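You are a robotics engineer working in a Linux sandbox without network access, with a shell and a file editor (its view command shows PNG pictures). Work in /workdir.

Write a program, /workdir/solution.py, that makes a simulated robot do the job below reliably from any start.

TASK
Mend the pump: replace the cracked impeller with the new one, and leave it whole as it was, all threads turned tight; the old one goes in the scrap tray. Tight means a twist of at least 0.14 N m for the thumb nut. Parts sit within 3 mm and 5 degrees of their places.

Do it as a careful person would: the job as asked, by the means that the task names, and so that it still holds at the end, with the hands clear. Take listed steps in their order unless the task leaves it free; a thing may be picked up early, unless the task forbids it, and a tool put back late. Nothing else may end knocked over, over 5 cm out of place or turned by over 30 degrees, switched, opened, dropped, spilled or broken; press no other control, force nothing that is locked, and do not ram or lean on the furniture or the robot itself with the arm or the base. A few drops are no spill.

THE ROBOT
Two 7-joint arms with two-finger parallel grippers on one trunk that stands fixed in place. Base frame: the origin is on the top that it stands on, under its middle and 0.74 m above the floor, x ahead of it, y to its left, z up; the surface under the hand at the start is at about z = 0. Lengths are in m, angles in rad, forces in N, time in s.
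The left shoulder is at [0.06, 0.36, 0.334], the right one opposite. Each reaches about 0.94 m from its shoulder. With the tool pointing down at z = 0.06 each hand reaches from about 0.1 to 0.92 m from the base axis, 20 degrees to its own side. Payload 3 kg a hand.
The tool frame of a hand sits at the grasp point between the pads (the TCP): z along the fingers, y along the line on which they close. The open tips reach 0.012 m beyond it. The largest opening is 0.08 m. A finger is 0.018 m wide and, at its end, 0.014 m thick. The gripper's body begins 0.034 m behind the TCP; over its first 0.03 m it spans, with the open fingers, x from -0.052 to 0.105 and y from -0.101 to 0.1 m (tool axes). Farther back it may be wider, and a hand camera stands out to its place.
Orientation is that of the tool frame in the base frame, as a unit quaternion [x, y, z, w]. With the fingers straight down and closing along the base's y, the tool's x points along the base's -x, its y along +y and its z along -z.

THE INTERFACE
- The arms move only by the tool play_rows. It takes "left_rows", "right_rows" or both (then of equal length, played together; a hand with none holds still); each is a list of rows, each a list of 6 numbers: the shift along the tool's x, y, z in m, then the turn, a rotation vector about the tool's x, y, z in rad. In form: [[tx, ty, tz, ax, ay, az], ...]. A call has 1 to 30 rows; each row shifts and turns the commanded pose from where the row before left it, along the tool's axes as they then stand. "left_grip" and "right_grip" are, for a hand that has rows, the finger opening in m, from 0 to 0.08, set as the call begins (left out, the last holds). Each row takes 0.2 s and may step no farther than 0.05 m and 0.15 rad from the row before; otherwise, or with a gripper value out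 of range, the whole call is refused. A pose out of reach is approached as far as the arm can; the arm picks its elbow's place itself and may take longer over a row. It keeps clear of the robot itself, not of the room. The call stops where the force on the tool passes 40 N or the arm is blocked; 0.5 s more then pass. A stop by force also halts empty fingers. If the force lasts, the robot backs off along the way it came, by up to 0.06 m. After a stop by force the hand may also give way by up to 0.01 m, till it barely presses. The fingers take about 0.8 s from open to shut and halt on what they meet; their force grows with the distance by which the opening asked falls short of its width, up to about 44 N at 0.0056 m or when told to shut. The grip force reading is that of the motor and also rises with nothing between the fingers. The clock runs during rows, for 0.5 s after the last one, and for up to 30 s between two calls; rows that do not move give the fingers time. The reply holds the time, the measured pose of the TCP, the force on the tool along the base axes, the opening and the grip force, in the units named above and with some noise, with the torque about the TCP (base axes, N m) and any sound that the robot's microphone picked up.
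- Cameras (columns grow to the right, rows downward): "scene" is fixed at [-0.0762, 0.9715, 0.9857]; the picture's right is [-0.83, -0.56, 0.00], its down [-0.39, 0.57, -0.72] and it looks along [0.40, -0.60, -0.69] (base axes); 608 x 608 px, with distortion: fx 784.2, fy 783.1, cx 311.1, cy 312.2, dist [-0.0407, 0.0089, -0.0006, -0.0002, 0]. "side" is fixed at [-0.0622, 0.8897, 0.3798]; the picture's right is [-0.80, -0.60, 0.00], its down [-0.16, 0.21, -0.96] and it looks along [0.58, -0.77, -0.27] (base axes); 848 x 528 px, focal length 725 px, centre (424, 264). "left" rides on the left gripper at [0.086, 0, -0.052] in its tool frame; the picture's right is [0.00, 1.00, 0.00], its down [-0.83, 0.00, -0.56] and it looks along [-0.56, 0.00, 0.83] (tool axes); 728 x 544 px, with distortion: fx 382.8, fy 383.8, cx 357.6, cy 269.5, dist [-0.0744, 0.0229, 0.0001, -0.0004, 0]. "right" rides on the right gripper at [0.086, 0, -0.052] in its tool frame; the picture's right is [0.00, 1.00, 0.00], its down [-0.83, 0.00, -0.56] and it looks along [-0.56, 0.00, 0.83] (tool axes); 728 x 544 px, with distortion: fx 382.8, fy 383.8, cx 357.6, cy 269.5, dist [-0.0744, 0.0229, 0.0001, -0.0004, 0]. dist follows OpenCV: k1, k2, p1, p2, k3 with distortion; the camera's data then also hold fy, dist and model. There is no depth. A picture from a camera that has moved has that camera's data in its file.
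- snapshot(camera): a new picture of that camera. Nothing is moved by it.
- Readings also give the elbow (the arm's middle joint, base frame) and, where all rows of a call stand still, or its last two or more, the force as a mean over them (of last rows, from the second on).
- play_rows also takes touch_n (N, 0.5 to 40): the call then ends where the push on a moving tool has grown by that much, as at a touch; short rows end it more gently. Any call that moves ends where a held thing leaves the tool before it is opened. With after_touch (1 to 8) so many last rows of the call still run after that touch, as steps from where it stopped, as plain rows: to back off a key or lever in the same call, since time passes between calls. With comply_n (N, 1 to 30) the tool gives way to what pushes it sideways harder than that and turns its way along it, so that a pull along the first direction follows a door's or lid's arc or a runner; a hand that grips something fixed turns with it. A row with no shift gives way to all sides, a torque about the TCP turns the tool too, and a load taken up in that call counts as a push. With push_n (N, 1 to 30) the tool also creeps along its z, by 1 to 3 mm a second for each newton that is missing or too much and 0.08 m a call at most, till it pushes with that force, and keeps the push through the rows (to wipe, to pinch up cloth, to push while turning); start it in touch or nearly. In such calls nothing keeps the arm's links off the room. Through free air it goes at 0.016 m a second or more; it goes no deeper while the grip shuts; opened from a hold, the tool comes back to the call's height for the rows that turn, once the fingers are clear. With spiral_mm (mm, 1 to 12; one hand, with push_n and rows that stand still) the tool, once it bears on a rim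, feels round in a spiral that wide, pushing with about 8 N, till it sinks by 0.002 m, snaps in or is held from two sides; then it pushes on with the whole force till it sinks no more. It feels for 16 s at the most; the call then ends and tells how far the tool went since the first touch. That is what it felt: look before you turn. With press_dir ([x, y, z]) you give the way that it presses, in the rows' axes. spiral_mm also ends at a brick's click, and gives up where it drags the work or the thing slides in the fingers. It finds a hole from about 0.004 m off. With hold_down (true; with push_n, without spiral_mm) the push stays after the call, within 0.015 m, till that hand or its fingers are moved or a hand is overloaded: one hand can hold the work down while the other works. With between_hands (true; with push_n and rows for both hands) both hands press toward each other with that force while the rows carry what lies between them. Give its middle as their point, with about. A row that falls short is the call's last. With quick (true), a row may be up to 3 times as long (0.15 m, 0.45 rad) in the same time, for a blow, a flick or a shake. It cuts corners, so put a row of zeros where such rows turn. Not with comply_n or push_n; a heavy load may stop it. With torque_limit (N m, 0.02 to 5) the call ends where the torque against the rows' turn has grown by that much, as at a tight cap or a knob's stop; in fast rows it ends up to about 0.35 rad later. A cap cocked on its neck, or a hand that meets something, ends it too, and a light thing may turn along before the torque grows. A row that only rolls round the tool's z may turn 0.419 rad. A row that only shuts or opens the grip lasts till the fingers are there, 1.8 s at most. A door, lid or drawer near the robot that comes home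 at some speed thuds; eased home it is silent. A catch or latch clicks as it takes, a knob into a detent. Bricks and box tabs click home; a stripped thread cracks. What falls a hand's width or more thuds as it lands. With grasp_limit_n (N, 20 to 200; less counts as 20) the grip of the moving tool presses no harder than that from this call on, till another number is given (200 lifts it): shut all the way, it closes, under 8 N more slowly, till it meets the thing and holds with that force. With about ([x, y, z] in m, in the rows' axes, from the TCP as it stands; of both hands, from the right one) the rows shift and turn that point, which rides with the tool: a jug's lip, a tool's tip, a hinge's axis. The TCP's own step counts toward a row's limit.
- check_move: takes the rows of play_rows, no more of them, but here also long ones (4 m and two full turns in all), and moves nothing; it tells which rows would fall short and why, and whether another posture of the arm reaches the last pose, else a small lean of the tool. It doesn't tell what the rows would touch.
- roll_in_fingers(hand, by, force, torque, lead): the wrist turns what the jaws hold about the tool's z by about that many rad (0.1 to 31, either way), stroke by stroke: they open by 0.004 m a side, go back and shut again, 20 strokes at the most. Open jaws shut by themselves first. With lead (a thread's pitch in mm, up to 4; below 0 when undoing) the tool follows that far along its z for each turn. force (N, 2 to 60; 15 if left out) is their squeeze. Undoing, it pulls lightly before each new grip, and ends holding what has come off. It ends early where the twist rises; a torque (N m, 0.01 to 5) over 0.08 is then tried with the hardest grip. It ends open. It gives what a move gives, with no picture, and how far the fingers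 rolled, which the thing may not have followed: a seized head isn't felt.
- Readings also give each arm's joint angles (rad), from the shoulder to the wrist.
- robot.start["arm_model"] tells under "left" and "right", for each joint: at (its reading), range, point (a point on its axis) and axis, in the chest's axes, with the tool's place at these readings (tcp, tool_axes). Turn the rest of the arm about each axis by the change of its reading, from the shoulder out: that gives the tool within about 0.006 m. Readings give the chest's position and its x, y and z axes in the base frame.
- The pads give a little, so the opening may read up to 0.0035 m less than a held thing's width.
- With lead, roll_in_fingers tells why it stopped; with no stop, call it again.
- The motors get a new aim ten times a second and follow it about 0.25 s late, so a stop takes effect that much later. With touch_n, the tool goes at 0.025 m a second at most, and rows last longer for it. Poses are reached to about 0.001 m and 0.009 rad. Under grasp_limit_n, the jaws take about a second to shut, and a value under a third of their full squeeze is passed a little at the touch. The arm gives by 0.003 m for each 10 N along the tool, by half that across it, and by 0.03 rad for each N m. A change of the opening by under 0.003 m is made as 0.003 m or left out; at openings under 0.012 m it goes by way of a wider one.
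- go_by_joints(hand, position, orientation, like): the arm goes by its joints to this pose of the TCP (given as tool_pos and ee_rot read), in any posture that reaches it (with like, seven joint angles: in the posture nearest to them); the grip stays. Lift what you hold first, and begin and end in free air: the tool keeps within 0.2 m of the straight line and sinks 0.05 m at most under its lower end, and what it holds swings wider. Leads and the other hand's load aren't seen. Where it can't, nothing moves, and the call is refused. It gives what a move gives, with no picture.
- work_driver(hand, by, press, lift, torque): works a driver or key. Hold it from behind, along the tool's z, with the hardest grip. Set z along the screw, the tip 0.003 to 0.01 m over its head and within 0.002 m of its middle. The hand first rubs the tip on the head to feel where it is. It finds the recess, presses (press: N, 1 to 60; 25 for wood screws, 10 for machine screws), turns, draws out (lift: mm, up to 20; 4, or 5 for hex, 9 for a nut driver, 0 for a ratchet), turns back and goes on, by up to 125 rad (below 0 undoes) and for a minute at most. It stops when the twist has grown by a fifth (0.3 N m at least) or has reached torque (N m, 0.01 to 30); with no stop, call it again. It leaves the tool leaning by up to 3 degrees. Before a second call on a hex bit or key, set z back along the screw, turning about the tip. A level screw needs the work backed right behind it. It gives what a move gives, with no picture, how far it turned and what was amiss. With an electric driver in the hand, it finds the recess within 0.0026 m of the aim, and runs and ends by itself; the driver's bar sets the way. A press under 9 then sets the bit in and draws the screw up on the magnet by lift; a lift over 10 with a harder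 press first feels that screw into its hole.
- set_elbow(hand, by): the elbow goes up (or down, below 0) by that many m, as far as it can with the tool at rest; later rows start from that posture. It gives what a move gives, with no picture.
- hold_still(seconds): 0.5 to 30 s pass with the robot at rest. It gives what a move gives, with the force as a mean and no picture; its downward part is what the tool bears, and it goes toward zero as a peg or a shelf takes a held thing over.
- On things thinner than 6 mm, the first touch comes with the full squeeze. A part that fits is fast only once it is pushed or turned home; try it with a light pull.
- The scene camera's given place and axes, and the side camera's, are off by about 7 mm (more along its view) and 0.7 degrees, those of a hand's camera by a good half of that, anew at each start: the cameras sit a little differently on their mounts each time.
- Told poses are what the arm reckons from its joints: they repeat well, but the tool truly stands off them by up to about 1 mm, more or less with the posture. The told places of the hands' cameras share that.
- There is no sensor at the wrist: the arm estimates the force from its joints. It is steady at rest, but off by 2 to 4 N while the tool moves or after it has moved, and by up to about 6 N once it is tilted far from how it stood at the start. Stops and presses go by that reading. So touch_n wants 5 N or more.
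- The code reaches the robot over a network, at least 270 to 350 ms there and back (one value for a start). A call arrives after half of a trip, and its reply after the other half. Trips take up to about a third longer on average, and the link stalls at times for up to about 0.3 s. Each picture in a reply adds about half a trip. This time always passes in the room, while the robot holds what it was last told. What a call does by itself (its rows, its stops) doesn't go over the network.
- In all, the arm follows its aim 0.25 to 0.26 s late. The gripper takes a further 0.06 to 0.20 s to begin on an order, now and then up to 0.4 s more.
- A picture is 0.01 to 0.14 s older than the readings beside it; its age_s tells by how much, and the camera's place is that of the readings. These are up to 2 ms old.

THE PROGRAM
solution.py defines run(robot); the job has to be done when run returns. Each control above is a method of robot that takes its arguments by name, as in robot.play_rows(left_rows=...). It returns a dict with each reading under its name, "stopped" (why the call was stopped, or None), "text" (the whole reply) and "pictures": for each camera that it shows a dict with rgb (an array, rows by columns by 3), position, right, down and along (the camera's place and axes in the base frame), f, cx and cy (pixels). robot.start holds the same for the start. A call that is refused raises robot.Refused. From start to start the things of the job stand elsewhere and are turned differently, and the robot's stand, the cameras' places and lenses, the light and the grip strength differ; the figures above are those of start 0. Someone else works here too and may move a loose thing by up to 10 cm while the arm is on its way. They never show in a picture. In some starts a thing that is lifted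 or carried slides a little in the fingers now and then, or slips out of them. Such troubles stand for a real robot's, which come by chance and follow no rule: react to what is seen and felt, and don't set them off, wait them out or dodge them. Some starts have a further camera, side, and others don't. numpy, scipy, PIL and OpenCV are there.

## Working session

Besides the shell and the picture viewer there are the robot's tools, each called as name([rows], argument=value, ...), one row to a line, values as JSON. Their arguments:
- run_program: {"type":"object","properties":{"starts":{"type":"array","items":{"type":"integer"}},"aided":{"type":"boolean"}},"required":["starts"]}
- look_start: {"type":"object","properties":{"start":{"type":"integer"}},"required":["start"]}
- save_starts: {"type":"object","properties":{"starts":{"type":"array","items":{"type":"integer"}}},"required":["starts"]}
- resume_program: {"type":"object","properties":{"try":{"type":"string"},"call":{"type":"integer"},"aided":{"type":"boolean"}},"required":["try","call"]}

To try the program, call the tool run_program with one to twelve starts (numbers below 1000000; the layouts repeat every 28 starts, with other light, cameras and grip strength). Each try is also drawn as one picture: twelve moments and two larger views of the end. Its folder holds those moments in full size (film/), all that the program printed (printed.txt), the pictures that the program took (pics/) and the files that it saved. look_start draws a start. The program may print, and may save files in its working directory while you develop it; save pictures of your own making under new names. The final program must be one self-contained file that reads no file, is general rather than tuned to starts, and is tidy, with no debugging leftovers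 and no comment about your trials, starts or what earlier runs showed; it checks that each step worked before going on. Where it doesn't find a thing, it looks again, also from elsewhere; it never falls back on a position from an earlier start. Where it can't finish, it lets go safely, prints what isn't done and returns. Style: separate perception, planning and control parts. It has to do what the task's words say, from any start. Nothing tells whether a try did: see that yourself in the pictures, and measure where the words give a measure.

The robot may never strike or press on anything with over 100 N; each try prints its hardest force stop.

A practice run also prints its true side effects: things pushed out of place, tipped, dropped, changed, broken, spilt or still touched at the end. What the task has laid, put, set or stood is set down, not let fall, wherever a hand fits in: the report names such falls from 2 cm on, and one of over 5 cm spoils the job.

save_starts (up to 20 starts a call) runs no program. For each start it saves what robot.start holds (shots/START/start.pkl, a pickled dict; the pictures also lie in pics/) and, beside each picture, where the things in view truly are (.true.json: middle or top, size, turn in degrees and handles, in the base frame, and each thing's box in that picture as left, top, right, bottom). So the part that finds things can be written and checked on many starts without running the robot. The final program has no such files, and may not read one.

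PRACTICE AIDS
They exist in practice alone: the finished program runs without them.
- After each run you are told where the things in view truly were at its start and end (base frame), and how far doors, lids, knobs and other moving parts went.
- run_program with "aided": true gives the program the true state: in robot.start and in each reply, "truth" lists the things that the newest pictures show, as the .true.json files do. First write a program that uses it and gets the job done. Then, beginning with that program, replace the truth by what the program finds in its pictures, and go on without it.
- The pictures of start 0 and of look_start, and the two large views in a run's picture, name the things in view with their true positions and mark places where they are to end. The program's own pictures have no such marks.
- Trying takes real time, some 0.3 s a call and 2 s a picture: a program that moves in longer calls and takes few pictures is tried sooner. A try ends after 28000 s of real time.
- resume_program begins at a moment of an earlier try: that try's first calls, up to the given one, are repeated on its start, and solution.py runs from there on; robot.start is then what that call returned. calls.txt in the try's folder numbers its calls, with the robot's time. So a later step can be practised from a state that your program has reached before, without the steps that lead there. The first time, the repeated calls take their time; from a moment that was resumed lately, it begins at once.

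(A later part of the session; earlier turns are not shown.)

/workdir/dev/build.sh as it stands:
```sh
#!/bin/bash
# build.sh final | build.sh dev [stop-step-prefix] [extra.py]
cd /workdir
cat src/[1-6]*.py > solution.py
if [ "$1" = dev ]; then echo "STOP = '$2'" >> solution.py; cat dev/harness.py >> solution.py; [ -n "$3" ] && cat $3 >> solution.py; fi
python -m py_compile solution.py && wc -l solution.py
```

```bash
cd /workdir && cat src/20_camera.py
```

```text
# ======================================================================================================================
# Perception
# ======================================================================================================================

class View:
    """One picture of a hand camera, with the geometry that ties it to the base frame."""

    def __init__(self, picture, tool, opening, mount=np.zeros(6), gains=np.ones(3)):
        u, _, vt = np.linalg.svd(np.array([picture["right"], picture["down"], picture["along"]], float).T)
        self.told = Frame(np.array(picture["position"], float), u @ vt)
        self.camera = self.told.nudged(mount, self.told)
        self.tool = tool
        self.focal = np.array([picture["f"], picture.get("fy", picture["f"])], float)
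        self.centre = np.array([picture["cx"], picture["cy"]], float)
        self.distortion = np.array(picture.get("dist", np.zeros(5)), float)
        self.rgb = cv2.GaussianBlur(np.asarray(picture["rgb"], np.float32), (0, 0), 0.7)
        self.cues = colour_cues(self.rgb * gains.astype(np.float32))
        self.tones = tones_of(self.cues)
        self.cues["seen"] = np.ones(self.rgb.shape[:2], np.float32)
        self.hide(fingers(opening), tool)

    def hide(self, pieces, frame):
        """Leave out of account what these bodies cover."""
        self.cues["seen"] *= 1 - cv2.dilate(self.draw(pieces, frame), np.ones((5, 5), np.uint8))

    def project(self, points):
        local = self.camera.local(points)
        x, y = np.moveaxis(local[..., :2] / np.maximum(local[..., 2:], 1e-3), -1, 0)
        beyond = np.maximum(np.hypot(x, y) / 1.4, 1.0)          # the lens model ends at the picture's corners
        x, y = x / beyond, y / beyond
        k1, k2, p1, p2, k3 = self.distortion
        r2 = x * x + y * y
        gain = 1 + r2 * (k1 + r2 * (k2 + r2 * k3))
        bent = np.stack([x * gain + 2 * p1 * x * y + p2 * (r2 + 2 * x * x),
                         y * gain + 2 * p2 * x * y + p1 * (r2 + 2 * y * y)], -1)
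        return bent * beyond[..., None] * self.focal + self.centre

    def before_lens(self, corners):
        """Points that span what of a convex body lies in front of the camera."""
        depth = self.camera.local(corners)[:, 2:] - 0.01
        front = depth[:, 0] > 0
        shares = depth[front, None] / (depth[front, None] - depth[~front])
        cuts = corners[front, None] + shares * (corners[~front] - corners[front, None])
        return np.vstack([corners[front], cuts.reshape(-1, 3)])

    def draw(self, pieces, frame):
        """The mask of the pixels that these bodies would cover."""
        mask = np.zeros(self.rgb.shape[:2], np.uint8)
        for corners in filter(len, (self.before_lens(frame.point(piece)) for piece in pieces)):
            cv2.fillConvexPoly(mask, cv2.convexHull(np.int32(self.project(corners) * 16)), 1, shift=4)
        return mask

    def sample(self, cue, pixels):
        """The cue's values at a two-dimensional array of pixels; zero outside the picture."""
        return sample(self.cues[cue], pixels)

    def at(self, cue, points):
        return self.sample(cue, self.project(points)[None])[0]


def sample(image, pixels):
    pixels = pixels.astype(np.float32)
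    return cv2.remap(image, pixels[..., 0], pixels[..., 1], cv2.INTER_LINEAR)


def colour_gains(picture):
    """Channel gains that give the table, which fills most of an overview, its usual hue."""
    rgb = cv2.GaussianBlur(np.asarray(picture["rgb"], np.float32), (0, 0), 1.0)[::4, ::4].reshape(-1, 3) + 6
    hues = np.log(rgb[:, [0, 2]] / rgb[:, [1]])
    table = np.median(hues, 0)
    for share in (0.6, 0.5, 0.5, 0.4, 0.4, 0.4):
        distances = np.linalg.norm(hues - table, axis=1)
        table = np.median(hues[distances <= np.quantile(distances, share)], 0)
    return np.exp(np.insert(TABLE_HUE - table, 1, 0.0))


def colour_cues(rgb):
    """Masks of the colours that matter, and the pictures in which edges are traced."""
    r, g, b = np.moveaxis(cv2.GaussianBlur(rgb, (0, 0), 0.8) + 6, 2, 0)
    red, blue = np.log(r / g), np.log(b / g)
    light = np.log(rgb.mean(2) + 12)
    wood = (red > 0.09) & (red < 0.42) & (blue < -0.10) & (blue > -0.55) & (red + blue < 0.14)
    grey = (red > -0.045) & (red < 0.13) & (blue > -0.2) & (blue < 0.12)
    usual = np.median(light[wood] if wood.any() else light)
    masks = {
        "wood": wood,
        "grey": grey,
        "dark": (blue < 0.2) & ((np.abs(red) < 0.15) & (blue > -0.2) & (light < usual + 0.5) | (light < usual - 0.75)),
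        "pale": (np.abs(red) < 0.16) & (np.abs(blue) < 0.22) & (light > usual - 0.15),
        "white": (red > -0.08) & (red < 0.18) & (blue > -0.23) & (blue < 0.15) & (light > usual - 0.9),
        "tan": (red > 0.15) & (red < 0.6) & (blue < -0.36) & (red + blue < 0.1),
        "brass": (blue < -0.5) | (light > usual + 0.9),
        "teal": (red < -0.045) & (blue > -0.13) & (blue < 0.16),
        "blue": (blue > 0.2) & (red < 0.0),
        "red": (red + blue > 0.24) & (red > 0.2),
        "yellow": (blue < -0.5) & (red + blue < -0.35),
    }
    cues = {name: np.float32(mask) for name, mask in masks.items()}
    cues.update(light=light, redness=red, blueness=blue, colour=np.log(rgb + 12),
                greenish=2 * (rgb[..., 1] - rgb[..., 0]) / (rgb[..., 1] + rgb[..., 0] + 24))
    return cues


TONES = 16 ** 3


def tones_of(cues):
    """For each pixel, the number of its class of brightness and hue."""
    grades = (cues["light"] - 2.5) / 0.2, (cues["redness"] - cues["blueness"]) / 0.12 + 8, \
        (cues["redness"] + cues["blueness"]) / 0.16 + 8.5
    return np.ravel_multi_index(np.int32(grades), (16, 16, 16), mode="clip")


# A piece of outline in a thing's own frame: points on it, its direction there, a direction that leads outward, the cue
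# that steps there, the sign of that step going outward (0 for any change), and the colour that lies beyond, if known.
Edge = namedtuple("Edge", "points along outward cue sign beyond", defaults=[None])
Fit = namedtuple("Fit", "frame support")


def best_of(fits):
    return max(fits, key=lambda fit: fit.support)


def round_edge(centre, radius, sign):
    angles = np.linspace(0, 2 * np.pi, int(np.clip(radius * 5000, 24, 64)), endpoint=False)
    return Edge(centre + radius * level(angles), level(angles + np.pi / 2), level(angles),
                "light" if sign else "colour", sign)


def normals_of(edge, frame, view):
    """An edge's pixels and its outward normals there."""
    pixels, along, outward = (view.project(frame.point(edge.points + 1e-3 * way))
                              for way in (0.0, edge.along, edge.outward))
    normals = (along - pixels)[:, ::-1] * [1, -1]
    normals *= np.sign((normals * (outward - pixels)).sum(1, keepdims=True))
    return pixels, normals / (np.linalg.norm(normals, axis=1, keepdims=True) + 1e-9)


def silhouette(pieces, frame, view):
    """The outline that these bodies together show to the camera."""
    rows = []
    for piece in pieces:
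        hull = piece[cv2.convexHull(np.float32(view.project(frame.point(piece))), returnPoints=False)[:, 0]]
        for a, b in zip(hull, np.roll(hull, -1, 0)):
            length = np.linalg.norm(b - a)
            count = int(np.ceil(length / 0.002))
            for share in (np.arange(count) + 0.5) / count:
                point = a + (b - a) * share
                rows.append([point, (b - a) / length, (point - piece.mean(0)) * 50])
    edge = Edge(*np.swapaxes(rows, 0, 1), "colour", 0)
    pixels, normals = normals_of(edge, frame, view)
    outer = sample(view.draw(pieces, frame), (pixels + 3 * normals)[None])[0] == 0
    return Edge(edge.points[outer], edge.along[outer], edge.outward[outer], "colour", 0)


def trace(edge, frame, view, reach):
    """Look for the step along each normal. Returns where it lies, the normals, which were found and which in sight."""
    pixels, normals = normals_of(edge, frame, view)
    offsets = np.arange(-reach - 1.0, reach + 1.01, 0.25)
    profile = view.sample(edge.cue, pixels[:, None] + normals[:, None] * offsets[:, None])
    step, offsets = profile[:, 6:] - profile[:, :-6], offsets[3:-3]
    step = step * edge.sign if edge.sign else np.sqrt((step ** 2).mean(2))
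    peaks = (step[:, 1:-1] >= step[:, :-2]) & (step[:, 1:-1] > step[:, 2:])
    best = (step[:, 1:-1] * peaks * np.exp(-(offsets[1:-1] / reach) ** 2)).argmax(1) + 1
    rows = np.arange(len(best))
    before, peak, after = step[rows, best - 1], step[rows, best], step[rows, best + 1]
    shift = offsets[best] + 0.125 * (before - after) / np.minimum(before - 2 * peak + after, -1e-6)
    in_sight = view.sample("seen", pixels[:, None] + normals[:, None] * [[-2], [2]]).min(1) > 0.99
    found = in_sight & peaks[rows, best - 1] & (peak > 0.04)
    pixels = pixels + normals * np.where(found, shift, 0)[:, None]
    found &= view.sample("seen", pixels[None])[0] > 0.99
    if edge.beyond:
        found &= view.sample(edge.beyond, (pixels + 4 * normals)[None])[0] > 0.5
    return pixels, normals, found, in_sight


def fit_values(views, outline, arrange, start, spread, reaches):
    """Fit values so that a thing's outline lies on the edges in the views; spread is how far from zero they may be.
    arrange(values, view) gives the thing's frame. Returns them and the share of the outline that the edges bear out."""
    values, support = np.array(start, float), 0.0
    for reach in reaches:
        traced = []
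        for view in views:
            frame = arrange(values, view)
            parts = [(e.points, *trace(e, frame, view, reach)) for e in outline(frame, view) if len(e.points)]
            traced.append([np.concatenate(column) for column in zip(*parts)])

        def misses(trial):
            rows = []
            for each, (points, pixels, normals, found, _) in zip(views, traced):
                placed = arrange(trial, each).point(points)
                rows.append(((each.project(placed) - pixels) * normals).sum(1)[found])
            return np.concatenate(rows)

        miss = misses(values)
        slopes = np.stack([(misses(values + nudge) - miss) / 1e-5 for nudge in np.eye(len(values)) * 1e-5], 1)
        change = np.zeros(len(values))
        for scale in np.array([1, 0.6, 0.4, 0.3, 0.3]) * reach:
            weighted = slopes.T / (1 + ((miss + slopes @ change) / scale) ** 2) ** 2 / 4
            change = np.linalg.solve(weighted @ slopes + np.diag(spread ** -2.0),
                                     -weighted @ miss - values / spread ** 2)
        values += change
        support = (np.abs(misses(values)) < 1.0).sum() / max(sum(t[4].sum() for t in traced), 30)
    return values, support


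def fit_frame(views, outline, frame, spread, reaches, basis=None):
    """Fit a thing's frame; spread is how far off it may be along and about the axes of basis."""
    basis = basis or upright(frame.p)
    values, support = fit_values(views, outline, lambda v, view: frame.nudged(v, basis), np.zeros(6), spread, reaches)
    return Fit(frame.nudged(values, basis), support)


class Grid:
    """A level map of the table, onto which views are laid."""

    def __init__(self, centre, half, cell):
        self.cell = cell
        xs, ys = (np.arange(c - half, c + half, cell) for c in centre[:2])
        self.points = np.stack([*np.meshgrid(xs, ys, indexing="ij"), np.zeros((len(xs), len(ys)))], -1)

    def lay(self, views, cues, height):
        """Maps of the cues in a level plane; each cell is taken from the nearest view that sees it."""
        maps, nearest = np.zeros((len(cues), *self.points.shape[:2]), np.float32), np.inf
        for view in views:
            pixels = view.project(self.points + UP * height)
            distance = np.where(view.sample("seen", pixels) > 0.99, apart(self.points, view.camera.p), np.inf)
            maps = np.where(distance < nearest, [view.sample(cue, pixels) for cue in cues], maps)
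            nearest = np.minimum(nearest, distance)
        return maps

    def score(self, terms, half, yaw=0.0):
        """How well a pattern fits at each cell. A term is a map and a stencil, which is a function of x and y in the
        thing's frame; it scores the map's mean under the stencil."""
        span = np.arange(-int(half / self.cell), int(half / self.cell) + 1) * self.cell
        x, y = np.meshgrid(span, span, indexing="ij")
        x, y = x * np.cos(yaw) + y * np.sin(yaw), y * np.cos(yaw) - x * np.sin(yaw)
        kernels = [np.float32(stencil(x, y)) for _, stencil in terms]
        return sum(cv2.filter2D(image, -1, kernel / kernel.sum(), borderType=cv2.BORDER_CONSTANT)
                   for (image, _), kernel in zip(terms, kernels))

    def match(self, terms, half, yaws, allowed):
        """The place where a pattern fits best, with its score."""
        scores = np.array([np.where(allowed, self.score(terms, half, yaw), -np.inf) for yaw in yaws])
        turn, *cell = np.unravel_index(scores.argmax(), scores.shape)
        return Fit(upright(self.points[tuple(cell)], yaws[turn]), float(scores.max()))


def band(size, inner, outer):
    """The stencil of a strip along a rectangle's border, from inner to outer (outward counts as positive)."""
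    def stencil(x, y):
        outside = np.maximum(np.abs(x) - size[0] / 2, np.abs(y) - size[1] / 2)
        return (outside >= inner) & (outside <= outer)
    return stencil


def ring(inner, outer):
    return lambda x, y: (np.hypot(x, y) >= inner) & (np.hypot(x, y) <= outer)


def strip(near, far, inner, outer):
    """The stencil from near to far along x, and from inner to outer on both sides of it."""
    return lambda x, y: (x >= near) & (x <= far) & (np.abs(y) >= inner) & (np.abs(y) <= outer)
```

```bash
cd /workdir && cat src/30_pump.py; cat dev/harness.py; cat dev/ed.py; cat dev/drop.py
```

```text
def search_rectangle(views, colour, size, height, near, within):
    """The rough place of a coloured rectangle on the table, or None."""
    best, yaws = Fit(upright(near), 0.0), np.radians(np.arange(0, 180, 5))
    for half, cell in ((within, 0.005), (0.012, 0.0015)):
        grid = Grid(best.frame.p, half + 0.14, cell)
        own, wood = grid.lay(views, (colour, "wood"), height)
        terms = [(own - wood, band(size, -0.018, -0.001)), (wood - own, band(size, 0.001, 0.016)),
                 (-wood, band(size, -1, 0))]
        best = grid.match(terms, 0.14, yaws, apart(grid.points, best.frame.p) < half)
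        yaws = best.frame.yaw + np.radians(np.arange(-4, 4.1, 1))
    return best.frame if best.support > 0.9 else None


def search_tray(views, colour, near, within):
    return search_rectangle(views, colour, TRAY_SIZE, TRAY_RIM * 0.7, near, within)


def search_pump(views, near, within):
    """The rough place of the pump, or None. Its yellow coil tells which way round it stands."""
    plate = search_rectangle(views, "teal", PLATE_SIZE, PLATE_TOP / 2, near, within)
    if plate is None:
        return None
    coil = lattice([-0.05, -0.04], np.linspace(-0.025, 0.025, 6), [0.02, 0.03, 0.04])
    return max((plate, upright(plate.p, plate.yaw + np.pi)),
               key=lambda pump: sum(view.at("yellow", pump.point(coil)).mean() for view in views))


def search_leaflet(views, pump):
    """The middle of the foot of the leaflet's face, which stands behind the pump with x away from it, or None."""
    grid = Grid(pump.p + [0.2, 0, 0], 0.55, 0.005)
    wood, pale = grid.lay(views, ("wood", "pale"), 0.0)
    half = LEAFLET_WIDTH / 2
    terms = [(pale - wood, strip(0.003, 0.03, 0, half)), (wood - pale, strip(-0.02, -0.002, 0, half)),
             (0.4 * (wood - pale), strip(-0.005, 0.015, half + 0.005, half + 0.03))]
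    allowed = (grid.points[..., 0] > pump.p[0] + 0.06) & (apart(grid.points, pump.p) < 0.42)
    best = grid.match(terms, half + 0.04, np.radians(np.arange(-16, 17, 2)), allowed)
    return best.frame if best.support > 0.9 else None


def search_cloth(views, pump):
    """Points that cover the yellow cloth beside the work."""
    grid = Grid(pump.p, 0.8, 0.02)
    yellow, = grid.lay(views, ("yellow",), 0.03)
    thick = cv2.morphologyEx(np.uint8(yellow > 0.5), cv2.MORPH_OPEN, np.ones((3, 3), np.uint8)) > 0
    return grid.points[thick & (apart(grid.points, pump.p) > 0.15)]


def bare_table(views, centre):
    """Points of a grid on the table, and how far the bare wood reaches around each."""
    grid = Grid(centre, 0.45, 0.005)
    wood = np.max([grid.lay([view], ("wood",), 0.0)[0] for view in views], 0)
    room = cv2.distanceTransform(cv2.medianBlur(np.uint8(wood > 0.5), 3), cv2.DIST_L2, 5) * grid.cell
    return grid.points[::2, ::2].reshape(-1, 3), room[::2, ::2].ravel()


def plate_edges(pump, view):
    """The jig plate's silhouette: its lower edge on the sides that face the camera, else its upper edge."""
    eye, edges = pump.local(view.camera.p), []
    for axis, sign in ((0, 1), (0, -1), (1, 1), (1, -1)):
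        outward, along = np.eye(3)[axis] * sign, np.eye(3)[1 - axis]
        height = 0.0 if sign * eye[axis] > PLATE_SIZE[axis] / 2 else PLATE_TOP
        shares = np.linspace(-0.44, 0.44, 24)[:, None]
        points = outward * PLATE_SIZE[axis] / 2 + along * shares * PLATE_SIZE[1 - axis] + UP * height
        edges.append(Edge(points, along, outward, "greenish", -1, "wood"))
    return edges


def pump_outline(circles):
    return lambda pump, view: plate_edges(pump, view) + [round_edge(*each) for each in circles]


INLET_CIRCLES = [(UP * (HOUSING_SEAT + HOUSING.height), HOUSING.marks[0][1], 1)]
NUT_CIRCLES = [(stud + UP * (NUT_SEAT + NUT.height), NUT.marks[0][1], 1) for stud in STUDS]
STANDING = np.array([0.01, 0.01, 1e-6, 1e-6, 1e-6, 0.1])


def calibrate(views, pump, doubt):
    """Fit the camera's mount and the closed pump's place, known to within doubt, to views from several sides."""
    def arrange(trial, view):
        view.camera = view.told.nudged(trial[6:], view.told)
        return pump.nudged(trial, pump)

    spread = np.r_[STANDING * doubt / 0.01, np.full(3, 0.004), np.full(3, 0.008)]
    values, _ = fit_values(views, plate_edges, arrange, np.zeros(12), spread, (24, 16, 8, 4))
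    values, support = fit_values(views, pump_outline(INLET_CIRCLES + NUT_CIRCLES), arrange, values, spread,
                                 (8, 5, 3, 2, 2))
    return Fit(pump.nudged(values, pump), support), values[6:]


def refine_pump(view, pump, closed):
    """The pump's exact place from one near view, or None if it isn't where it was."""
    rough = fit_frame([view], plate_edges, pump, STANDING, (12, 6, 3)).frame
    fit = fit_frame([view], pump_outline(INLET_CIRCLES if closed else []), rough, STANDING, (3, 2, 2))
    return fit.frame if fit.support > 0.35 else None


def part_outline(part):
    def outline(frame, view):
        eye = frame.local(view.camera.p)
        facing = [mark for mark in part.marks if eye[2] * (1 if mark[0].any() else -1) > 0.3 * np.linalg.norm(eye)]
        return [silhouette(part.pieces, frame, view)] + [round_edge(*mark) for mark in facing]
    return outline


def overlap(view, part, frame):
    """How well the part's silhouette fits a patch of its colour that stands out from its ground: 1 at best."""
    mask = view.draw(part.pieces, frame)
    left, top, width, height = cv2.boundingRect(mask)
    rim = 1 + int(0.004 * view.focal[0] / np.linalg.norm(frame.p - view.camera.p))
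    window = np.s_[max(top - rim, 0):top + height + rim, max(left - rim, 0):left + width + rim]
    mask, tones, seen = mask[window], view.tones[window], view.cues["seen"][window] > 0
    inside, around = (mask > 0) & seen, (cv2.dilate(mask, np.ones((2 * rim + 1,) * 2, np.uint8)) > mask) & seen
    if inside.sum() < max(0.6 * mask.sum(), 50) or around.sum() < 50:
        return 0.0
    within, beside = (np.bincount(tones[region], minlength=TONES) / region.sum() for region in (inside, around))
    own = view.cues[part.colour][window]
    share = own[inside].mean()
    if part is NUT:
        collar = (view.draw([COLLAR], frame) > view.draw([KNURL], frame) * (frame.local(view.camera.p)[2] > 0))[window]
        if collar[inside].mean() > 0.1:
            agreeing = np.where(collar, view.cues["brass"][window], own)
            share = min(agreeing[inside].mean(), agreeing[inside & collar].mean())
    distinct = (1 - np.minimum(within, beside).sum()) * min(share / 0.6, 1)
    return float(0.7 * distinct + 0.3 * (share - own[around].mean()))


def climb(score, frame, step, spin):
    """Slide and turn a frame on the level, in ever smaller steps, while that raises its score."""
    best = Fit(frame, score(frame))
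    moves = [sign * np.eye(6)[axis] * size for axis, size in ((0, step), (1, step), (5, spin)) if size for sign in (1, -1)]
    for scale in (1, 0.5, 0.25, 0.125):
        for _ in range(8):
            tries = [best.frame.nudged(move * scale, upright(best.frame.p)) for move in moves]
            better = best_of(Fit(each, score(each)) for each in tries)
            if better.support <= best.support:
                break
            best = better
    return best


def search_spots(view, part, near, within, height):
    """Spots of the part's size and colour, at that height, that differ from their ground on all sides; best first."""
    grid = Grid(near, within + 2.5 * part.radius, 0.002)
    own, brass, seen, *tone = (grid.score([(image, ring(0, part.radius / 2))], part.radius) for image in
                               grid.lay([view], (part.colour, "brass", "seen", "light", "redness", "blueness"), height))
    own, tone = own + brass * (part is NUT), np.stack(tone, -1) / (seen[..., None] + 1e-6) * [0.4, 1, 1]
    steps = np.int32(level(np.arange(8) * np.pi / 4)[:, :2] * (part.radius + 0.014) / grid.cell)
    contrasts = np.sort([np.linalg.norm(tone - np.roll(tone, step, (0, 1)), axis=-1) for step in steps], 0)
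    merits = np.minimum(contrasts[1], 0.3) * own * (seen > 0.7) * (apart(grid.points, near) < within)
    while merits.max() > 0.02:
        spot = grid.points[np.unravel_index(merits.argmax(), merits.shape)]
        merits[apart(grid.points, spot) < part.radius * 1.2] = 0
        yield spot


def stances(part, tilt, spot):
    """The frames, turned all ways, in which a part rests at this tilt with its middle over that spot."""
    tipped = Frame(np.zeros(3), rotation(level(np.pi / 4) * tilt))
    lowest = tipped.point(np.vstack(part.pieces))[:, 2].min()
    tipped = tipped._replace(p=at_height(-tipped.point(UP * part.height / 2), -lowest))
    turns = 1 if np.sin(tilt) > 0.1 else part.turns
    return [upright(spot, yaw).carry(tipped) for yaw in (np.arange(0, 2 * np.pi / turns, np.pi / 9) if turns else [0.0])]


def search_part(view, part, near, within, floor):
    """Rough fits of a loose part, standing or tipped, best first. floor(point) is the height of what lies there."""
    fits, score, step = [], partial(overlap, view, part), max(part.radius / 10, 0.003)
    spots = search_spots(view, part, near, within, floor(near) + part.height / 2)
    for spot in [near, *islice(spots, int(0.24 / part.radius))]:
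        for tilt in (0, *part.tilts):
            frames = stances(part, tilt, at_height(spot, floor(spot)))
            frames = sorted(frames, key=score)[-4:] if tilt else frames
            fits.append(best_of(climb(score, frame, step, 0.12 * (len(frames) > 1)) for frame in frames))
    return sorted(fits, key=lambda fit: -fit.support)


def settle(view, part, rough, reach, leaning=False):
    """Fit a loose part's outline, as it rests on the level or, if leaning, on some edge."""
    spread = np.array([0.006, 0.006, 0.004, 0.1, 0.1, 0.1]) if leaning else STANDING * [0.3, 0.3, 1, 1, 1, 1]
    reaches = [each for each in (12, 8, 5, 3, 2, 2) if each <= reach]
    frame, support = fit_frame([view], part_outline(part), rough, spread, reaches)
    return Fit(frame, support + overlap(view, part, frame) - 0.15 * leaning)


def match_part(view, part, near, within, floor):
    """Exact fits of a loose part at its likeliest places, and in every stance at the best of them."""
    fits = []
    for rough, _ in search_part(view, part, near, within, floor)[:12]:
        fits += [settle(view, part, rough, 5), settle(view, part, rough, 12, leaning=True)]
    middle = best_of(fits).frame.point(UP * part.height / 2)
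    return fits + [settle(view, part, frame, 12) for tilt in part.tilts
                   for frame in stances(part, tilt, at_height(middle, floor(middle)))]


def find_part(view, part, near, within, floor):
    """The exact frame of a loose part within that distance, or None. The nearest good match counts."""
    fits = match_part(view, part, near, within, floor)
    good = [fit for fit in fits if fit.support > max(1.3, best_of(fits).support - 0.15)]
    nearest = min((fit.frame for fit in good), key=lambda frame: apart(frame.p, near), default=None)
    return nearest and best_of(fit for fit in good if apart(fit.frame.p, nearest.p) < 2 * part.radius).frame


def shows_part(view, part, frame):
    """Whether the part stands at that frame. An impeller may be turned any way."""
    yaws = np.arange(9) * np.pi / 18 if part.turns > 1 else [frame.yaw]
    rough = max((upright(frame.p, yaw) for yaw in yaws), key=partial(overlap, view, part))
    spread = np.array([0.001, 0.001, 0.001, 0.01, 0.01, 0.05 if part.turns else 1e-6])
    frame, support = fit_frame([view], part_outline(part), rough, spread, (6, 4, 2, 2))
    return support + overlap(view, part, frame) > 1.15


def refine_held(view, part, hold):
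    """The frame, as seen from the tool, of a part that was gripped at hold and may have slid or swung since.
    Where the view doesn't show it well, the hold is taken to be the same."""
    def refit(frame):
        return fit_frame([view], part_outline(part), frame, spread, (4, 3, 2, 2), view.tool)

    spread = np.array([0.0002, 0.0001, 0.002, 0.002, 0.005, 0.02])
    gripped = view.tool.carry(hold)
    fits = [refit(gripped._replace(p=gripped.p - UP * slide)) for slide in np.arange(-0.002, 0.0125, 0.001)]
    best = refit(best_of(fits).frame)
    return view.tool.relative(best.frame) if best.support > 0.4 else hold


def shows_ground(view, colour, centre, radius):
    """Whether what can be seen of that level disc has this colour."""
    disc = np.vstack([cylinder(share * radius, 0, 0, centre) for share in (0.3, 0.65, 1.0)])
    seen = view.at("seen", disc)
    return (view.at(colour, disc) * seen).sum() >= 0.7 * seen.sum()


# ---- development harness ----
import pickle, time, traceback, sys
np.set_printoptions(precision=4, suppress=True, linewidth=200)
LOG, NOTE = [], open('note.txt', 'w')
def note(*a): print(*a, file=NOTE, flush=True)
class Proxy:
    def __init__(s, robot):
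        s.robot, s.start, s.Refused, s.n, s.last, s.pics = robot, robot.start, robot.Refused, 0, robot.start, 0
    def __getattr__(s, name):
        def call(**kw):
            stack = [f.name for f in traceback.extract_stack()[:-1] if f.name not in ('run', '_run', '<module>', 'attempt', 'order', 'play', 'w', 'main', '<genexpr>', 'look', 'inner')]
            s.n += 1
            r = getattr(s.robot, name)(**kw)
            if name != 'snapshot': s.last = r
            s.reply = r
            LOG.append(dict(n=s.n, name=name, kw=kw, stack=stack[-6:], r={k: v for k, v in r.items() if k != 'pictures'}))
            return r
        return call
_order, _look, _attempt, _run = Arm.order, Arm.look, Job.attempt, run
def order(self, control, goal, **kw):
    try: return _order(self, control, goal, **kw)
    finally:
        if LOG: LOG[-1].update(hand=self.hand, goal=(goal.p, goal.yaw, goal.lean), cmd=self.command.p, item=self.item and self.item.part.name, hold=self.item and tuple(self.hold))
def look(self):
    v = _look(self); P = self.robot; pic = dict(P.reply['pictures'][self.hand])
    pic['rgb'] = cv2.imencode('.png', np.asarray(pic['rgb']))[1]
    sc = self.planner.scene
    pickle.dump(dict(pic=pic, truth=P.reply.get('truth'), p=self.tool.p, R=self.tool.axes, opening=self.opening, mount=self.mount, gains=self.gains,
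                     pump=sc.pump and tuple(sc.pump), closed=sc.housing.fitted, item=self.item and self.item.part.name, hold=self.item and tuple(self.hold), stack=LOG[-1]['stack'], hand=self.hand), open('v%04d.pkl' % P.n, 'wb'))
    return v
def attempt(self, name, step, tries):
    P = self.arms[0].robot; note('==', name, 'call', P.n, 't', P.last['time_s'])
    if STOP and name.startswith(STOP): raise StopIteration
    def inner():
        try: step()
        except Setback as e: note('SETBACK call', P.n, e); raise
    try: return _attempt(self, name, inner, tries)
    finally: pickle.dump(LOG, open('log.pkl', 'wb'))
def brief(x):
    if isinstance(x, Fit): return brief(x.frame) + ' s=%.2f' % x.support
    if isinstance(x, Frame): return '%s yaw %.1f tilt %.1f' % (x.p, np.degrees(x.yaw), np.degrees(x.tilt))
    if isinstance(x, tuple): return ' '.join(map(brief, x))
    return str(x)
def spy(name):
    f = globals()[name]
    def w(*a, **k):
        r = f(*a, **k); note('  ', LOG[-1]['n'], name, getattr(a[1], 'name', a[1] if isinstance(a[1], str) else ''), brief(r)); return r
    globals()[name] = w
for _n in ('search_pump', 'search_tray', 'search_leaflet', 'calibrate', 'refine_pump', 'find_part', 'refine_held', 'shows_ground', 'shows_part'): spy(_n)
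Arm.order, Arm.look, Job.attempt = order, look, attempt
def run(robot):
    try: _run(Proxy(robot))
    except StopIteration: pass
    finally: pickle.dump(LOG, open('log.pkl', 'wb'))
def sub(f,a,b,n=1):
    f='/workdir/src/'+{'H':'10_head','C':'20_camera','P':'30_pump','L':'40_plan','A':'50_arm','J':'60_job'}[f]+'.py'
    s=open(f).read(); assert s.count(a)>=1,(f,a); open(f,'w').write(s.replace(a,b) if n==0 else s.replace(a,b,n))
def between(f,a,b,new):
    g='/workdir/src/'+{'H':'10_head','C':'20_camera','P':'30_pump','L':'40_plan','A':'50_arm','J':'60_job'}[f]+'.py'
    s=open(g).read(); i=s.index(a); j=s.index(b,i+1) if b else len(s); open(g,'w').write(s[:i]+new+s[j:])
# deliberate drops, to practise the recovery
RNG = None
def rng(arm):
    global RNG
    if RNG is None: RNG = np.random.default_rng(int(abs(sum(arm.robot.start['left_joint angles']) * 1e3)) + SEED)
    return RNG
SEED, DONE = 1, {}
CHANCE = {'thumb nut': .6, 'new impeller': .4, 'cracked impeller': .3, 'housing': .4}
def sabotage(arm, where):
    r, item = rng(arm), arm.item
    key = (id(item))
    if DONE.get(key) or r.random() > CHANCE[item.part.name]: return
    for _ in range(30):
        lean = r.choice([-1, 1]) * (r.uniform(0, .15) if item.part is HOUSING else r.uniform(.6, 1.0))
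        pose = Pose(at_height(arm.aim.p + r.uniform(-.02, .02, 3), r.uniform(.09, .15)), arm.aim.yaw, lean)
        if arm.planner.allows(pose) and arm.planner.gap(pose.frame.point(HAND)) > .02: break
    else: return
    DONE[key] = True
    arm.slide(arm.aim.at(.15)); arm.slide(pose.at(.15)); arm.slide(pose)
    arm.item = None; arm.grip(.06); arm.item = item
    P = arm.robot; arm.look()
    t = [t for t in P.reply.get('truth', []) if item.part.name in t['name'] and 'centre' in t]
    t = sorted(t, key=lambda t: apart(t['centre'], pose.p))[:1]
    print('DROP', P.n, item.part.name, where, pose.p.round(3), 'lean %.2f' % lean, [(x['centre'], x['tilt']) for x in t])
    arm.grip(0.0)
_pick, _travel = Job.pick_up, Arm.travel
def pick_up(self, item, suits):
    arm = _pick(self, item, suits); sabotage(arm, 'pick'); return arm
def travel(self, goal):
    _travel(self, goal)
    if self.item and traceback.extract_stack()[-2].name == 'set_down': sabotage(self, 'set')
Job.pick_up, Arm.travel = pick_up, travel
```

```bash
cd /workdir && cp -r src old/src_031 && dev/build.sh final
```

```text
1617 solution.py
```

run_program(starts=[100,101,102,103], aided=false)

```text
start 100: the program ran to its end; ended at 1281 s after 534 calls; force stops 0; side effects: none; picture: runs/032_start100/film.png
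truly, at the start (base frame, m): pump jig middle [0.223, -0.032, 0.047], turned -12.0 degrees; pump housing middle [0.233, -0.025, 0.081], turned -12.0 degrees; new impeller middle [0.421, 0.286, 0.015], turned -114.0 degrees; thumb nut middle [0.233, 0.013, 0.091], turned -12.0 degrees; thumb nut middle [0.18, -0.047, 0.091], turned -12.0 degrees; thumb nut middle [0.258, -0.063, 0.091], turned -12.0 degrees; cracked impeller middle [0.223, -0.032, 0.068], turned -12.0 degrees; scrap top [0.396, -0.236, 0.004], turned -120.0 degrees; pump leaflet middle [0.626, -0.058, 0.133], turned -89.0 degrees; scrap tray middle [0.396, -0.236, 0.01], turned -120.0 degrees; spares tray middle [0.416, 0.25, 0.01], turned -114.0 degrees; yellow t-shirt middle [0.375, 0.514, 0.035], its own corners (two of the hem, then the upper outer ends) [[0.38, 0.594, 0.002], [0.398, 0.518, 0.001], [0.277, 0.497, 0.001], [0.448, 0.574, 0.003]], the middle of its top edge [0.322, 0.422, 0.002], 17% lying open
truly, at the end (base frame, m): pump jig middle [0.222, -0.032, 0.047], turned -13.0 degrees; pump housing middle [0.232, -0.025, 0.081], turned -12.0 degrees; new impeller middle [0.222, -0.032, 0.068], turned 99.0 degrees; thumb nut middle [0.232, 0.013, 0.091], turned 25.0 degrees; thumb nut middle [0.178, -0.046, 0.091], turned 30.0 degrees; thumb nut middle [0.256, -0.063, 0.091], turned 158.0 degrees; cracked impeller middle [0.398, -0.242, 0.015], turned -5.0 degrees; scrap top [0.396, -0.236, 0.004], turned -120.0 degrees; yellow t-shirt middle [0.375, 0.514, 0.035], its own corners (two of the hem, then the upper outer ends) [[0.38, 0.594, 0.002], [0.398, 0.518, 0.001], [0.277, 0.497, 0.001], [0.448, 0.574, 0.003]], the middle of its top edge [0.322, 0.422, 0.002], 17% lying open
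The pump is mended.

start 101: the program ran to its end; ended at 1330 s after 559 calls; force stops 0; side effects: none; picture: runs/032_start101/film.png
truly, at the start (base frame, m): pump jig middle [0.175, -0.14, 0.047], turned -79.0 degrees; pump housing middle [0.186, -0.146, 0.081], turned -79.0 degrees; new impeller middle [0.261, 0.191, 0.015], turned -82.0 degrees; thumb nut middle [0.22, -0.131, 0.091], turned -79.0 degrees; thumb nut middle [0.145, -0.106, 0.091], turned -79.0 degrees; thumb nut middle [0.16, -0.184, 0.091], turned -79.0 degrees; cracked impeller middle [0.175, -0.14, 0.068], turned -79.0 degrees; scrap top [0.349, -0.338, 0.004], turned -87.0 degrees; pump leaflet middle [0.513, -0.013, 0.133], turned -85.0 degrees; scrap tray middle [0.349, -0.338, 0.01], turned -87.0 degrees
truly, at the end (base frame, m): pump jig middle [0.176, -0.141, 0.047], turned -77.0 degrees; pump housing middle [0.188, -0.147, 0.081], turned -77.0 degrees; new impeller middle [0.176, -0.141, 0.068], turned 102.0 degrees; thumb nut middle [0.221, -0.131, 0.091], turned -38.0 degrees; thumb nut middle [0.145, -0.107, 0.091], turned -23.0 degrees; thumb nut middle [0.163, -0.185, 0.091], turned -36.0 degrees; cracked impeller middle [0.346, -0.338, 0.015], turned -23.0 degrees; scrap top [0.35, -0.338, 0.004], turned -87.0 degrees
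The pump is mended.

start 102: the program ran to its end; ended at 1336 s after 551 calls; force stops 0; side effects: none; picture: runs/032_start102/film.png
truly, at the start (base frame, m): pump jig middle [0.166, -0.096, 0.047], turned -83.0 degrees; pump housing middle [0.176, -0.103, 0.081], turned -83.0 degrees; new impeller middle [0.325, 0.276, 0.015], turned -112.0 degrees; thumb nut middle [0.211, -0.09, 0.091], turned -83.0 degrees; thumb nut middle [0.138, -0.059, 0.091], turned -83.0 degrees; thumb nut middle [0.148, -0.138, 0.091], turned -83.0 degrees; cracked impeller middle [0.166, -0.096, 0.068], turned -83.0 degrees; scrap top [0.403, -0.308, 0.004], turned -60.0 degrees; pump leaflet middle [0.555, 0.029, 0.133], turned -93.0 degrees; scrap tray middle [0.403, -0.308, 0.01], turned -60.0 degrees
truly, at the end (base frame, m): pump jig middle [0.165, -0.092, 0.047], turned -83.0 degrees; pump housing middle [0.176, -0.099, 0.081], turned -83.0 degrees; new impeller middle [0.165, -0.092, 0.068], turned 86.0 degrees; thumb nut middle [0.211, -0.086, 0.091], turned -16.0 degrees; thumb nut middle [0.138, -0.055, 0.091], turned -2.0 degrees; thumb nut middle [0.148, -0.134, 0.091], turned 172.0 degrees; cracked impeller middle [0.401, -0.303, 0.015], turned -135.0 degrees; scrap top [0.403, -0.308, 0.004], turned -60.0 degrees
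take off thumb nut 1: the thumb nut slipped out of the fingers
The pump is mended.

start 103: the program ran to its end; ended at 1778 s after 576 calls; force stops 0; side effects: none; picture: runs/032_start103/film.png
truly, at the start (base frame, m): pump jig middle [0.322, -0.066, 0.047], turned -38.0 degrees; pump housing middle [0.334, -0.063, 0.081], turned -38.0 degrees; new impeller middle [0.406, 0.197, 0.015], turned -100.0 degrees; thumb nut middle [0.35, -0.029, 0.091], turned -38.0 degrees; thumb nut middle [0.276, -0.059, 0.091], turned -38.0 degrees; thumb nut middle [0.339, -0.108, 0.091], turned -38.0 degrees; cracked impeller middle [0.322, -0.066, 0.068], turned -38.0 degrees; scrap top [0.399, -0.385, 0.004], turned -76.0 degrees; pump leaflet middle [0.617, -0.138, 0.133], turned -93.0 degrees; scrap tray middle [0.399, -0.385, 0.01], turned -76.0 degrees; spares tray middle [0.41, 0.16, 0.01], turned -100.0 degrees
truly, at the end (base frame, m): pump jig middle [0.321, -0.065, 0.047], turned -38.0 degrees; pump housing middle [0.208, -0.156, 0.027], turned 60.0 degrees; new impeller middle [0.321, -0.065, 0.068], turned -41.0 degrees; thumb nut middle [0.423, 0.023, 0.007], turned -16.0 degrees; thumb nut middle [0.423, -0.168, 0.007], turned 135.0 degrees; thumb nut middle [0.283, 0.072, 0.007], turned -16.0 degrees; cracked impeller middle [0.4, -0.392, 0.015], turned -91.0 degrees; scrap top [0.399, -0.385, 0.004], turned -76.0 degrees
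put the housing back: the housing has been moved
put the housing back: the housing has been moved
put the housing back: the housing has been moved
put the housing back: the housing has been moved
put the housing back: the housing has been moved
put the housing back: the housing has been moved
put the housing back: the housing has been moved
put the housing back: the housing has been moved
put the housing back: the housing has been moved
put the housing back: the housing has been moved
Not done: put the housing back; screw on thumb nut 1; screw on thumb nut 2; screw on thumb nut 3; tighten thumb nut 1; tighten thumb nut 2; tighten thumb nut 3; check the pump; draw the hands clear
```

```bash
cd /workdir && ls runs/032_start103 && ls runs/032_start103/pics | tail -50 | tr '\n' ' ' && tail -130 runs/032_start103/calls.txt | cut -c1-170 | head -70
```

```text
calls.txt
film
film.png
pics
printed.txt
solution.py
567_right.json 567_right.png 569_right.json 569_right.png 575_left.json 575_left.png 579_left.json 579_left.png 581_left.json 581_left.png 583_left.json 583_left.png 585_left.json 585_left.png 587_left.json 587_left.png 589_left.json 589_left.png 591_left.json 591_left.png 593_left.json 593_left.png 599_right.json 599_right.png 601_right.json 601_right.png 606_left.json 606_left.png 610_left.json 610_left.png 612_left.json 612_left.png 614_left.json 614_left.png 616_left.json 616_left.png 618_left.json 618_left.png 620_left.json 620_left.png 623_left.json 623_left.png 625_left.json 625_left.png 630_right.json 630_right.png 632_right.json 632_right.png 637_left.json 637_left.png 447 1316.4 s snapshot
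448 1322.5 s go_by_joints
449 1323.8 s play_rows
450 1329.2 s go_by_joints
451 1331.6 s go_by_joints
452 1332.0 s snapshot
453 1337.6 s play_rows
454 1339.3 s play_rows
455 1343.1 s go_by_joints
456 1343.4 s snapshot
457 1353.0 s go_by_joints
458 1353.4 s snapshot
459 1361.2 s go_by_joints
460 1361.6 s snapshot
461 1368.5 s go_by_joints
462 1368.9 s snapshot
463 1375.4 s go_by_joints
464 1375.8 s snapshot
465 1382.3 s go_by_joints
466 1382.8 s snapshot
467 1391.7 s go_by_joints
468 1392.1 s snapshot
469 1400.1 s go_by_joints
470 1400.5 s snapshot
471 1411.9 s play_rows
472 1414.2 s go_by_joints
473 1417.9 s go_by_joints
474 1420.9 s go_by_joints
475 1421.3 s snapshot
476 1425.3 s go_by_joints
477 1425.7 s snapshot
478 1431.4 s go_by_joints
479 1432.8 s play_rows
480 1438.0 s go_by_joints
481 1440.6 s go_by_joints
482 1440.9 s snapshot
483 1445.7 s play_rows
484 1447.4 s play_rows
485 1451.2 s go_by_joints
486 1451.5 s snapshot
487 1460.2 s go_by_joints
488 1460.5 s snapshot
489 1467.7 s go_by_joints
490 1468.0 s snapshot
491 1474.8 s go_by_joints
492 1475.2 s snapshot
493 1482.0 s go_by_joints
494 1482.4 s snapshot
495 1488.6 s go_by_joints
496 1489.1 s snapshot
497 1496.5 s go_by_joints
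498 1496.9 s snapshot
499 1505.9 s go_by_joints
500 1506.2 s snapshot
501 1517.7 s play_rows
502 1520.0 s go_by_joints
503 1523.7 s go_by_joints
504 1526.8 s go_by_joints
505 1527.2 s snapshot
506 1531.0 s go_by_joints
507 1531.4 s snapshot
508 1537.9 s go_by_joints
509 1539.4 s play_rows
510 1544.9 s go_by_joints
511 1547.4 s go_by_joints
512 1547.9 s snapshot
513 1553.6 s play_rows
514 1555.3 s play_rows
515 1559.2 s go_by_joints
516 1559.6 s snapshot
```

View /workdir/runs/032_start103/film.png

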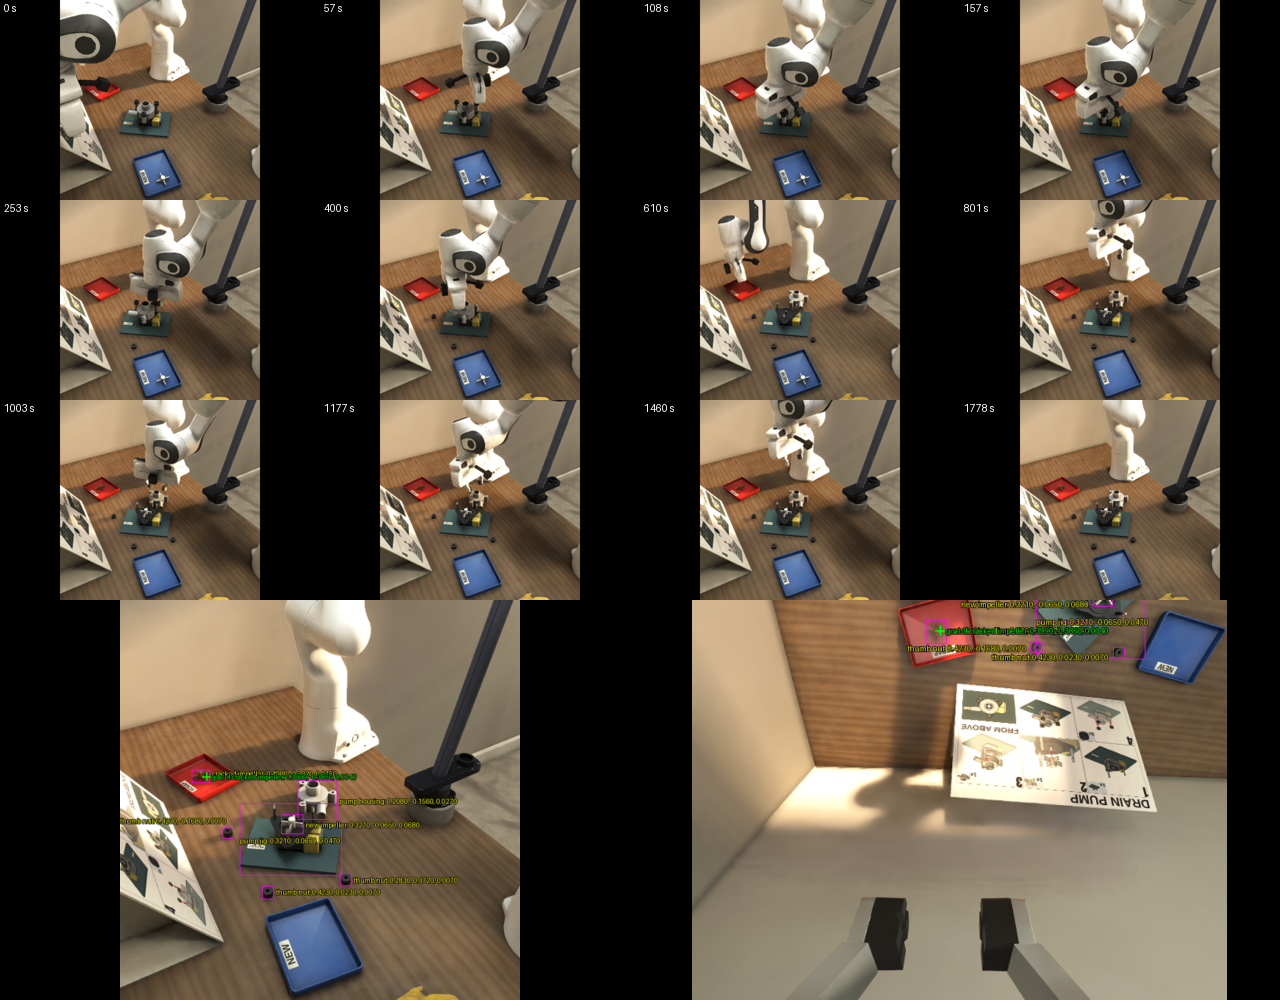

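```bash
cd /workdir && python - <<'E'
import cv2, numpy as np
ims=[cv2.imread('runs/032_start103/pics/%s.png'%n) for n in ('606_left','610_left','599_right','601_right')]
cv2.imwrite('/tmp/a.png', np.vstack([np.hstack(ims[:2]),np.hstack(ims[2:])]))
E
ls runs/032_start103/pics | head -30 | tr '\n' ' '; cat runs/032_start103/pics/606_left.json; cat dev/util.py; cat dev/dt.py
```

```text
000_left.json 000_left.png 000_right.json 000_right.png 000_scene.json 000_scene.png 000_side.json 000_side.png 005_left.json 005_left.png 006_right.json 006_right.png 010_right.json 010_right.png 012_right.json 012_right.png 015_right.json 015_right.png 018_right.json 018_right.png 024_left.json 024_left.png 026_left.json 026_left.png 029_left.json 029_left.png 031_left.json 031_left.png 035_left.json 035_left.png {"position": [0.1437, -0.2222, 0.1379], "right": [-0.625, 0.7806, 0.003], "down": [0.6463, 0.5154, 0.5629], "along": [0.4378, 0.3538, -0.8265], "f": 382.8, "cx": 357.6, "cy": 269.5, "fy": 383.8, "dist": [-0.0744, 0.0229, 0.0001, -0.0004, 0], "model": "radial", "age_s": 0.133}import pickle,glob,time,sys
for f in sorted(glob.glob('/workdir/src/[1-6]*.py')): exec(open(f).read())
np.set_printoptions(precision=4,suppress=True,linewidth=200)
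def load(f):
    d=pickle.load(open(f,'rb'))
    if isinstance(d,dict) and 'pic' in d and d['pic']['rgb'].ndim<3: d['pic']['rgb']=cv2.imdecode(d['pic']['rgb'],1)
    return d
def mk(d,mount=None,gains=None):
    if isinstance(d,str): d=load(d)
    return View(d['pic'],Frame(d['p'],d['R']),d['opening'],d.get('mount',np.zeros(6)) if mount is None else mount,d.get('gains',np.ones(3)) if gains is None else gains)
def tr(d,name):
    return [(t['centre'],t['yaw'],t['tilt']) for t in d['truth'] or [] if t['name']==name and 'centre' in t]
def draw(view,P,k=2,col=(0,255,0),gamma=0.7,around=None,half=110):
    im=cv2.resize(np.uint8(255*(np.clip(view.rgb,0,255)/255)**gamma),None,fx=k,fy=k,interpolation=cv2.INTER_CUBIC)
    for u in view.project(np.vstack(P)): cv2.circle(im,tuple(int(a) for a in np.round((u+0.5)*k-0.5)),1,col,-1)
    if around is not None:
        u=np.clip(view.project(around).astype(int),half,[728-half,544-half]); im=im[k*(u[1]-half):k*(u[1]+half),k*(u[0]-half):k*(u[0]+half)]
    return im[::-1,::-1]
def pts(outline,frame,view): return [frame.point(e.points) for e in outline(frame,view)]
def save(im): cv2.imwrite('/workdir/pics/a.png',np.ascontiguousarray(im[:,:,::-1]))
def sheet(ims,nc):
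    ims=list(ims)
    while len(ims)%nc: ims.append(ims[0]*0)
    save(np.vstack([np.hstack(ims[i:i+nc]) for i in range(0,len(ims),nc)]))
# dataset test of find_part with stances.  dt.py pattern out [only-tipped] [stride]
exec(open('/workdir/dev/ds3.py').read().split("\ndef clear")[0])
def cases(pattern):
    out=[]
    for f in sorted(glob.glob(f'/workdir/runs/{pattern}/v*.pkl')):
        d=pickle.load(open(f,'rb'))
        if not d.get('truth') or 'mount' not in d or not np.any(d['mount']): continue
        pic=d['pic']; cam=np.array(pic['position']); al=np.array(pic['along'])
        for t in d['truth']:
            if t['name'] not in PARTS or 'centre' not in t or t['centre'][2]>.04: continue
            v=np.array(t['centre'])-cam; dist=np.linalg.norm(v)
            if dist<0.36 and v@al/dist>0.8: out.append((f,t['name'],np.array(t['centre']),t['yaw'],t['tilt']))
    return out
def middle(part,fr): return fr.point([.0085,.0095,.027] if part is HOUSING else UP*part.height/2)
def prepare(c):
    d=load(c[0]); v=mk(d); part=PARTS[c[1]]; ball=[cylinder(part.radius*.85,-part.height/2,part.height/2)]; f=upright(c[2])
    m=v.draw(ball,f); u=v.project(f.point(ball[0]))
    if (u<5).any() or (u>[722,538]).any(): return
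    if d['item']: v.hide({p.name:p for p in PARTS.values()}[d['item']].pieces,v.tool.carry(Frame(*d['hold'])))
    for t in d['truth']:
        if 'centre' not in t: continue
        if t['name']=='pump jig':
            P=upright(at_height(t['centre'],0),np.radians(t['yaw'])); v.hide([cylinder(0.04, 0.02, 0.05, np.array([-0.03, 0, 0])),cylinder(.056,.04,.099),cylinder(.018,.04,.109),cylinder(.01,.06,.082,np.array([.06,.018,0]))],P)
            if (m*v.draw([cylinder(.056,0,.05),cylinder(.035,0,.05,np.array([-.045,0,0]))],P)).sum(): return
        if t['name']=='pump leaflet':
            y=np.radians(t['yaw'])+np.pi/2; L=upright(at_height(t['centre'],0)-0.0965*level(y),y)
            v.hide([np.vstack([lattice([.0064],[-.21,.21],[.01]),lattice([.17],[-.21,.21],[.265])])],L)
        if t['name'] in PARTS and apart(t['centre'],c[2])>.001 and t['centre'][2]<.04:
            o=PARTS[t['name']]; v.hide(*((o.pieces,frame_of((0,t['name'],t['centre'],t['yaw'],0))[1]) if o is HOUSING else ([cylinder(o.radius*1.1,-o.height/2,o.height/2)],upright(t['centre']))))
    if (m*v.cues['seen']).sum()<.8*m.sum(): return
    return d,v,part
def one(a):
    i,c=a; p=prepare(c)
    if not p: return
    d,v,part=p; rng=np.random.default_rng(i); t0=time.time(); near=at_height(c[2],0)+level(rng.uniform(0,7))*rng.uniform(.03,.1); out=[]
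    for k,(fr,su) in enumerate(match_part(v,part,near,.25,floor_of(d))):
            le=k<24 and k%2
            out.append((k,le,su,overlap(v,part,fr),apart(middle(part,fr),c[2]),np.degrees(fr.tilt),np.degrees(fr.yaw),np.degrees(np.arctan2(fr.axes[1,2],fr.axes[0,2])),*fr.p))
    return c,np.linalg.norm(c[2]-v.camera.p),np.array(out),time.time()-t0
if __name__=='__main__':
    from multiprocessing import Pool
    cv2.setNumThreads(1)
    C=[c for p in sys.argv[1].split(',') for c in cases(p)]
    T=[c for c in C if c[4]>3]; U=[c for c in C if c[4]<=3]; st=int(sys.argv[3])
    C=T[::int(sys.argv[4]) if len(sys.argv)>4 else 1]+(U[::st] if st else []); print(len(T),len(U),len(C))
    with Pool(2) as p: R=[r for r in p.map(one,list(enumerate(C)),2) if r]
    pickle.dump(R,open(sys.argv[2],'wb'))
```

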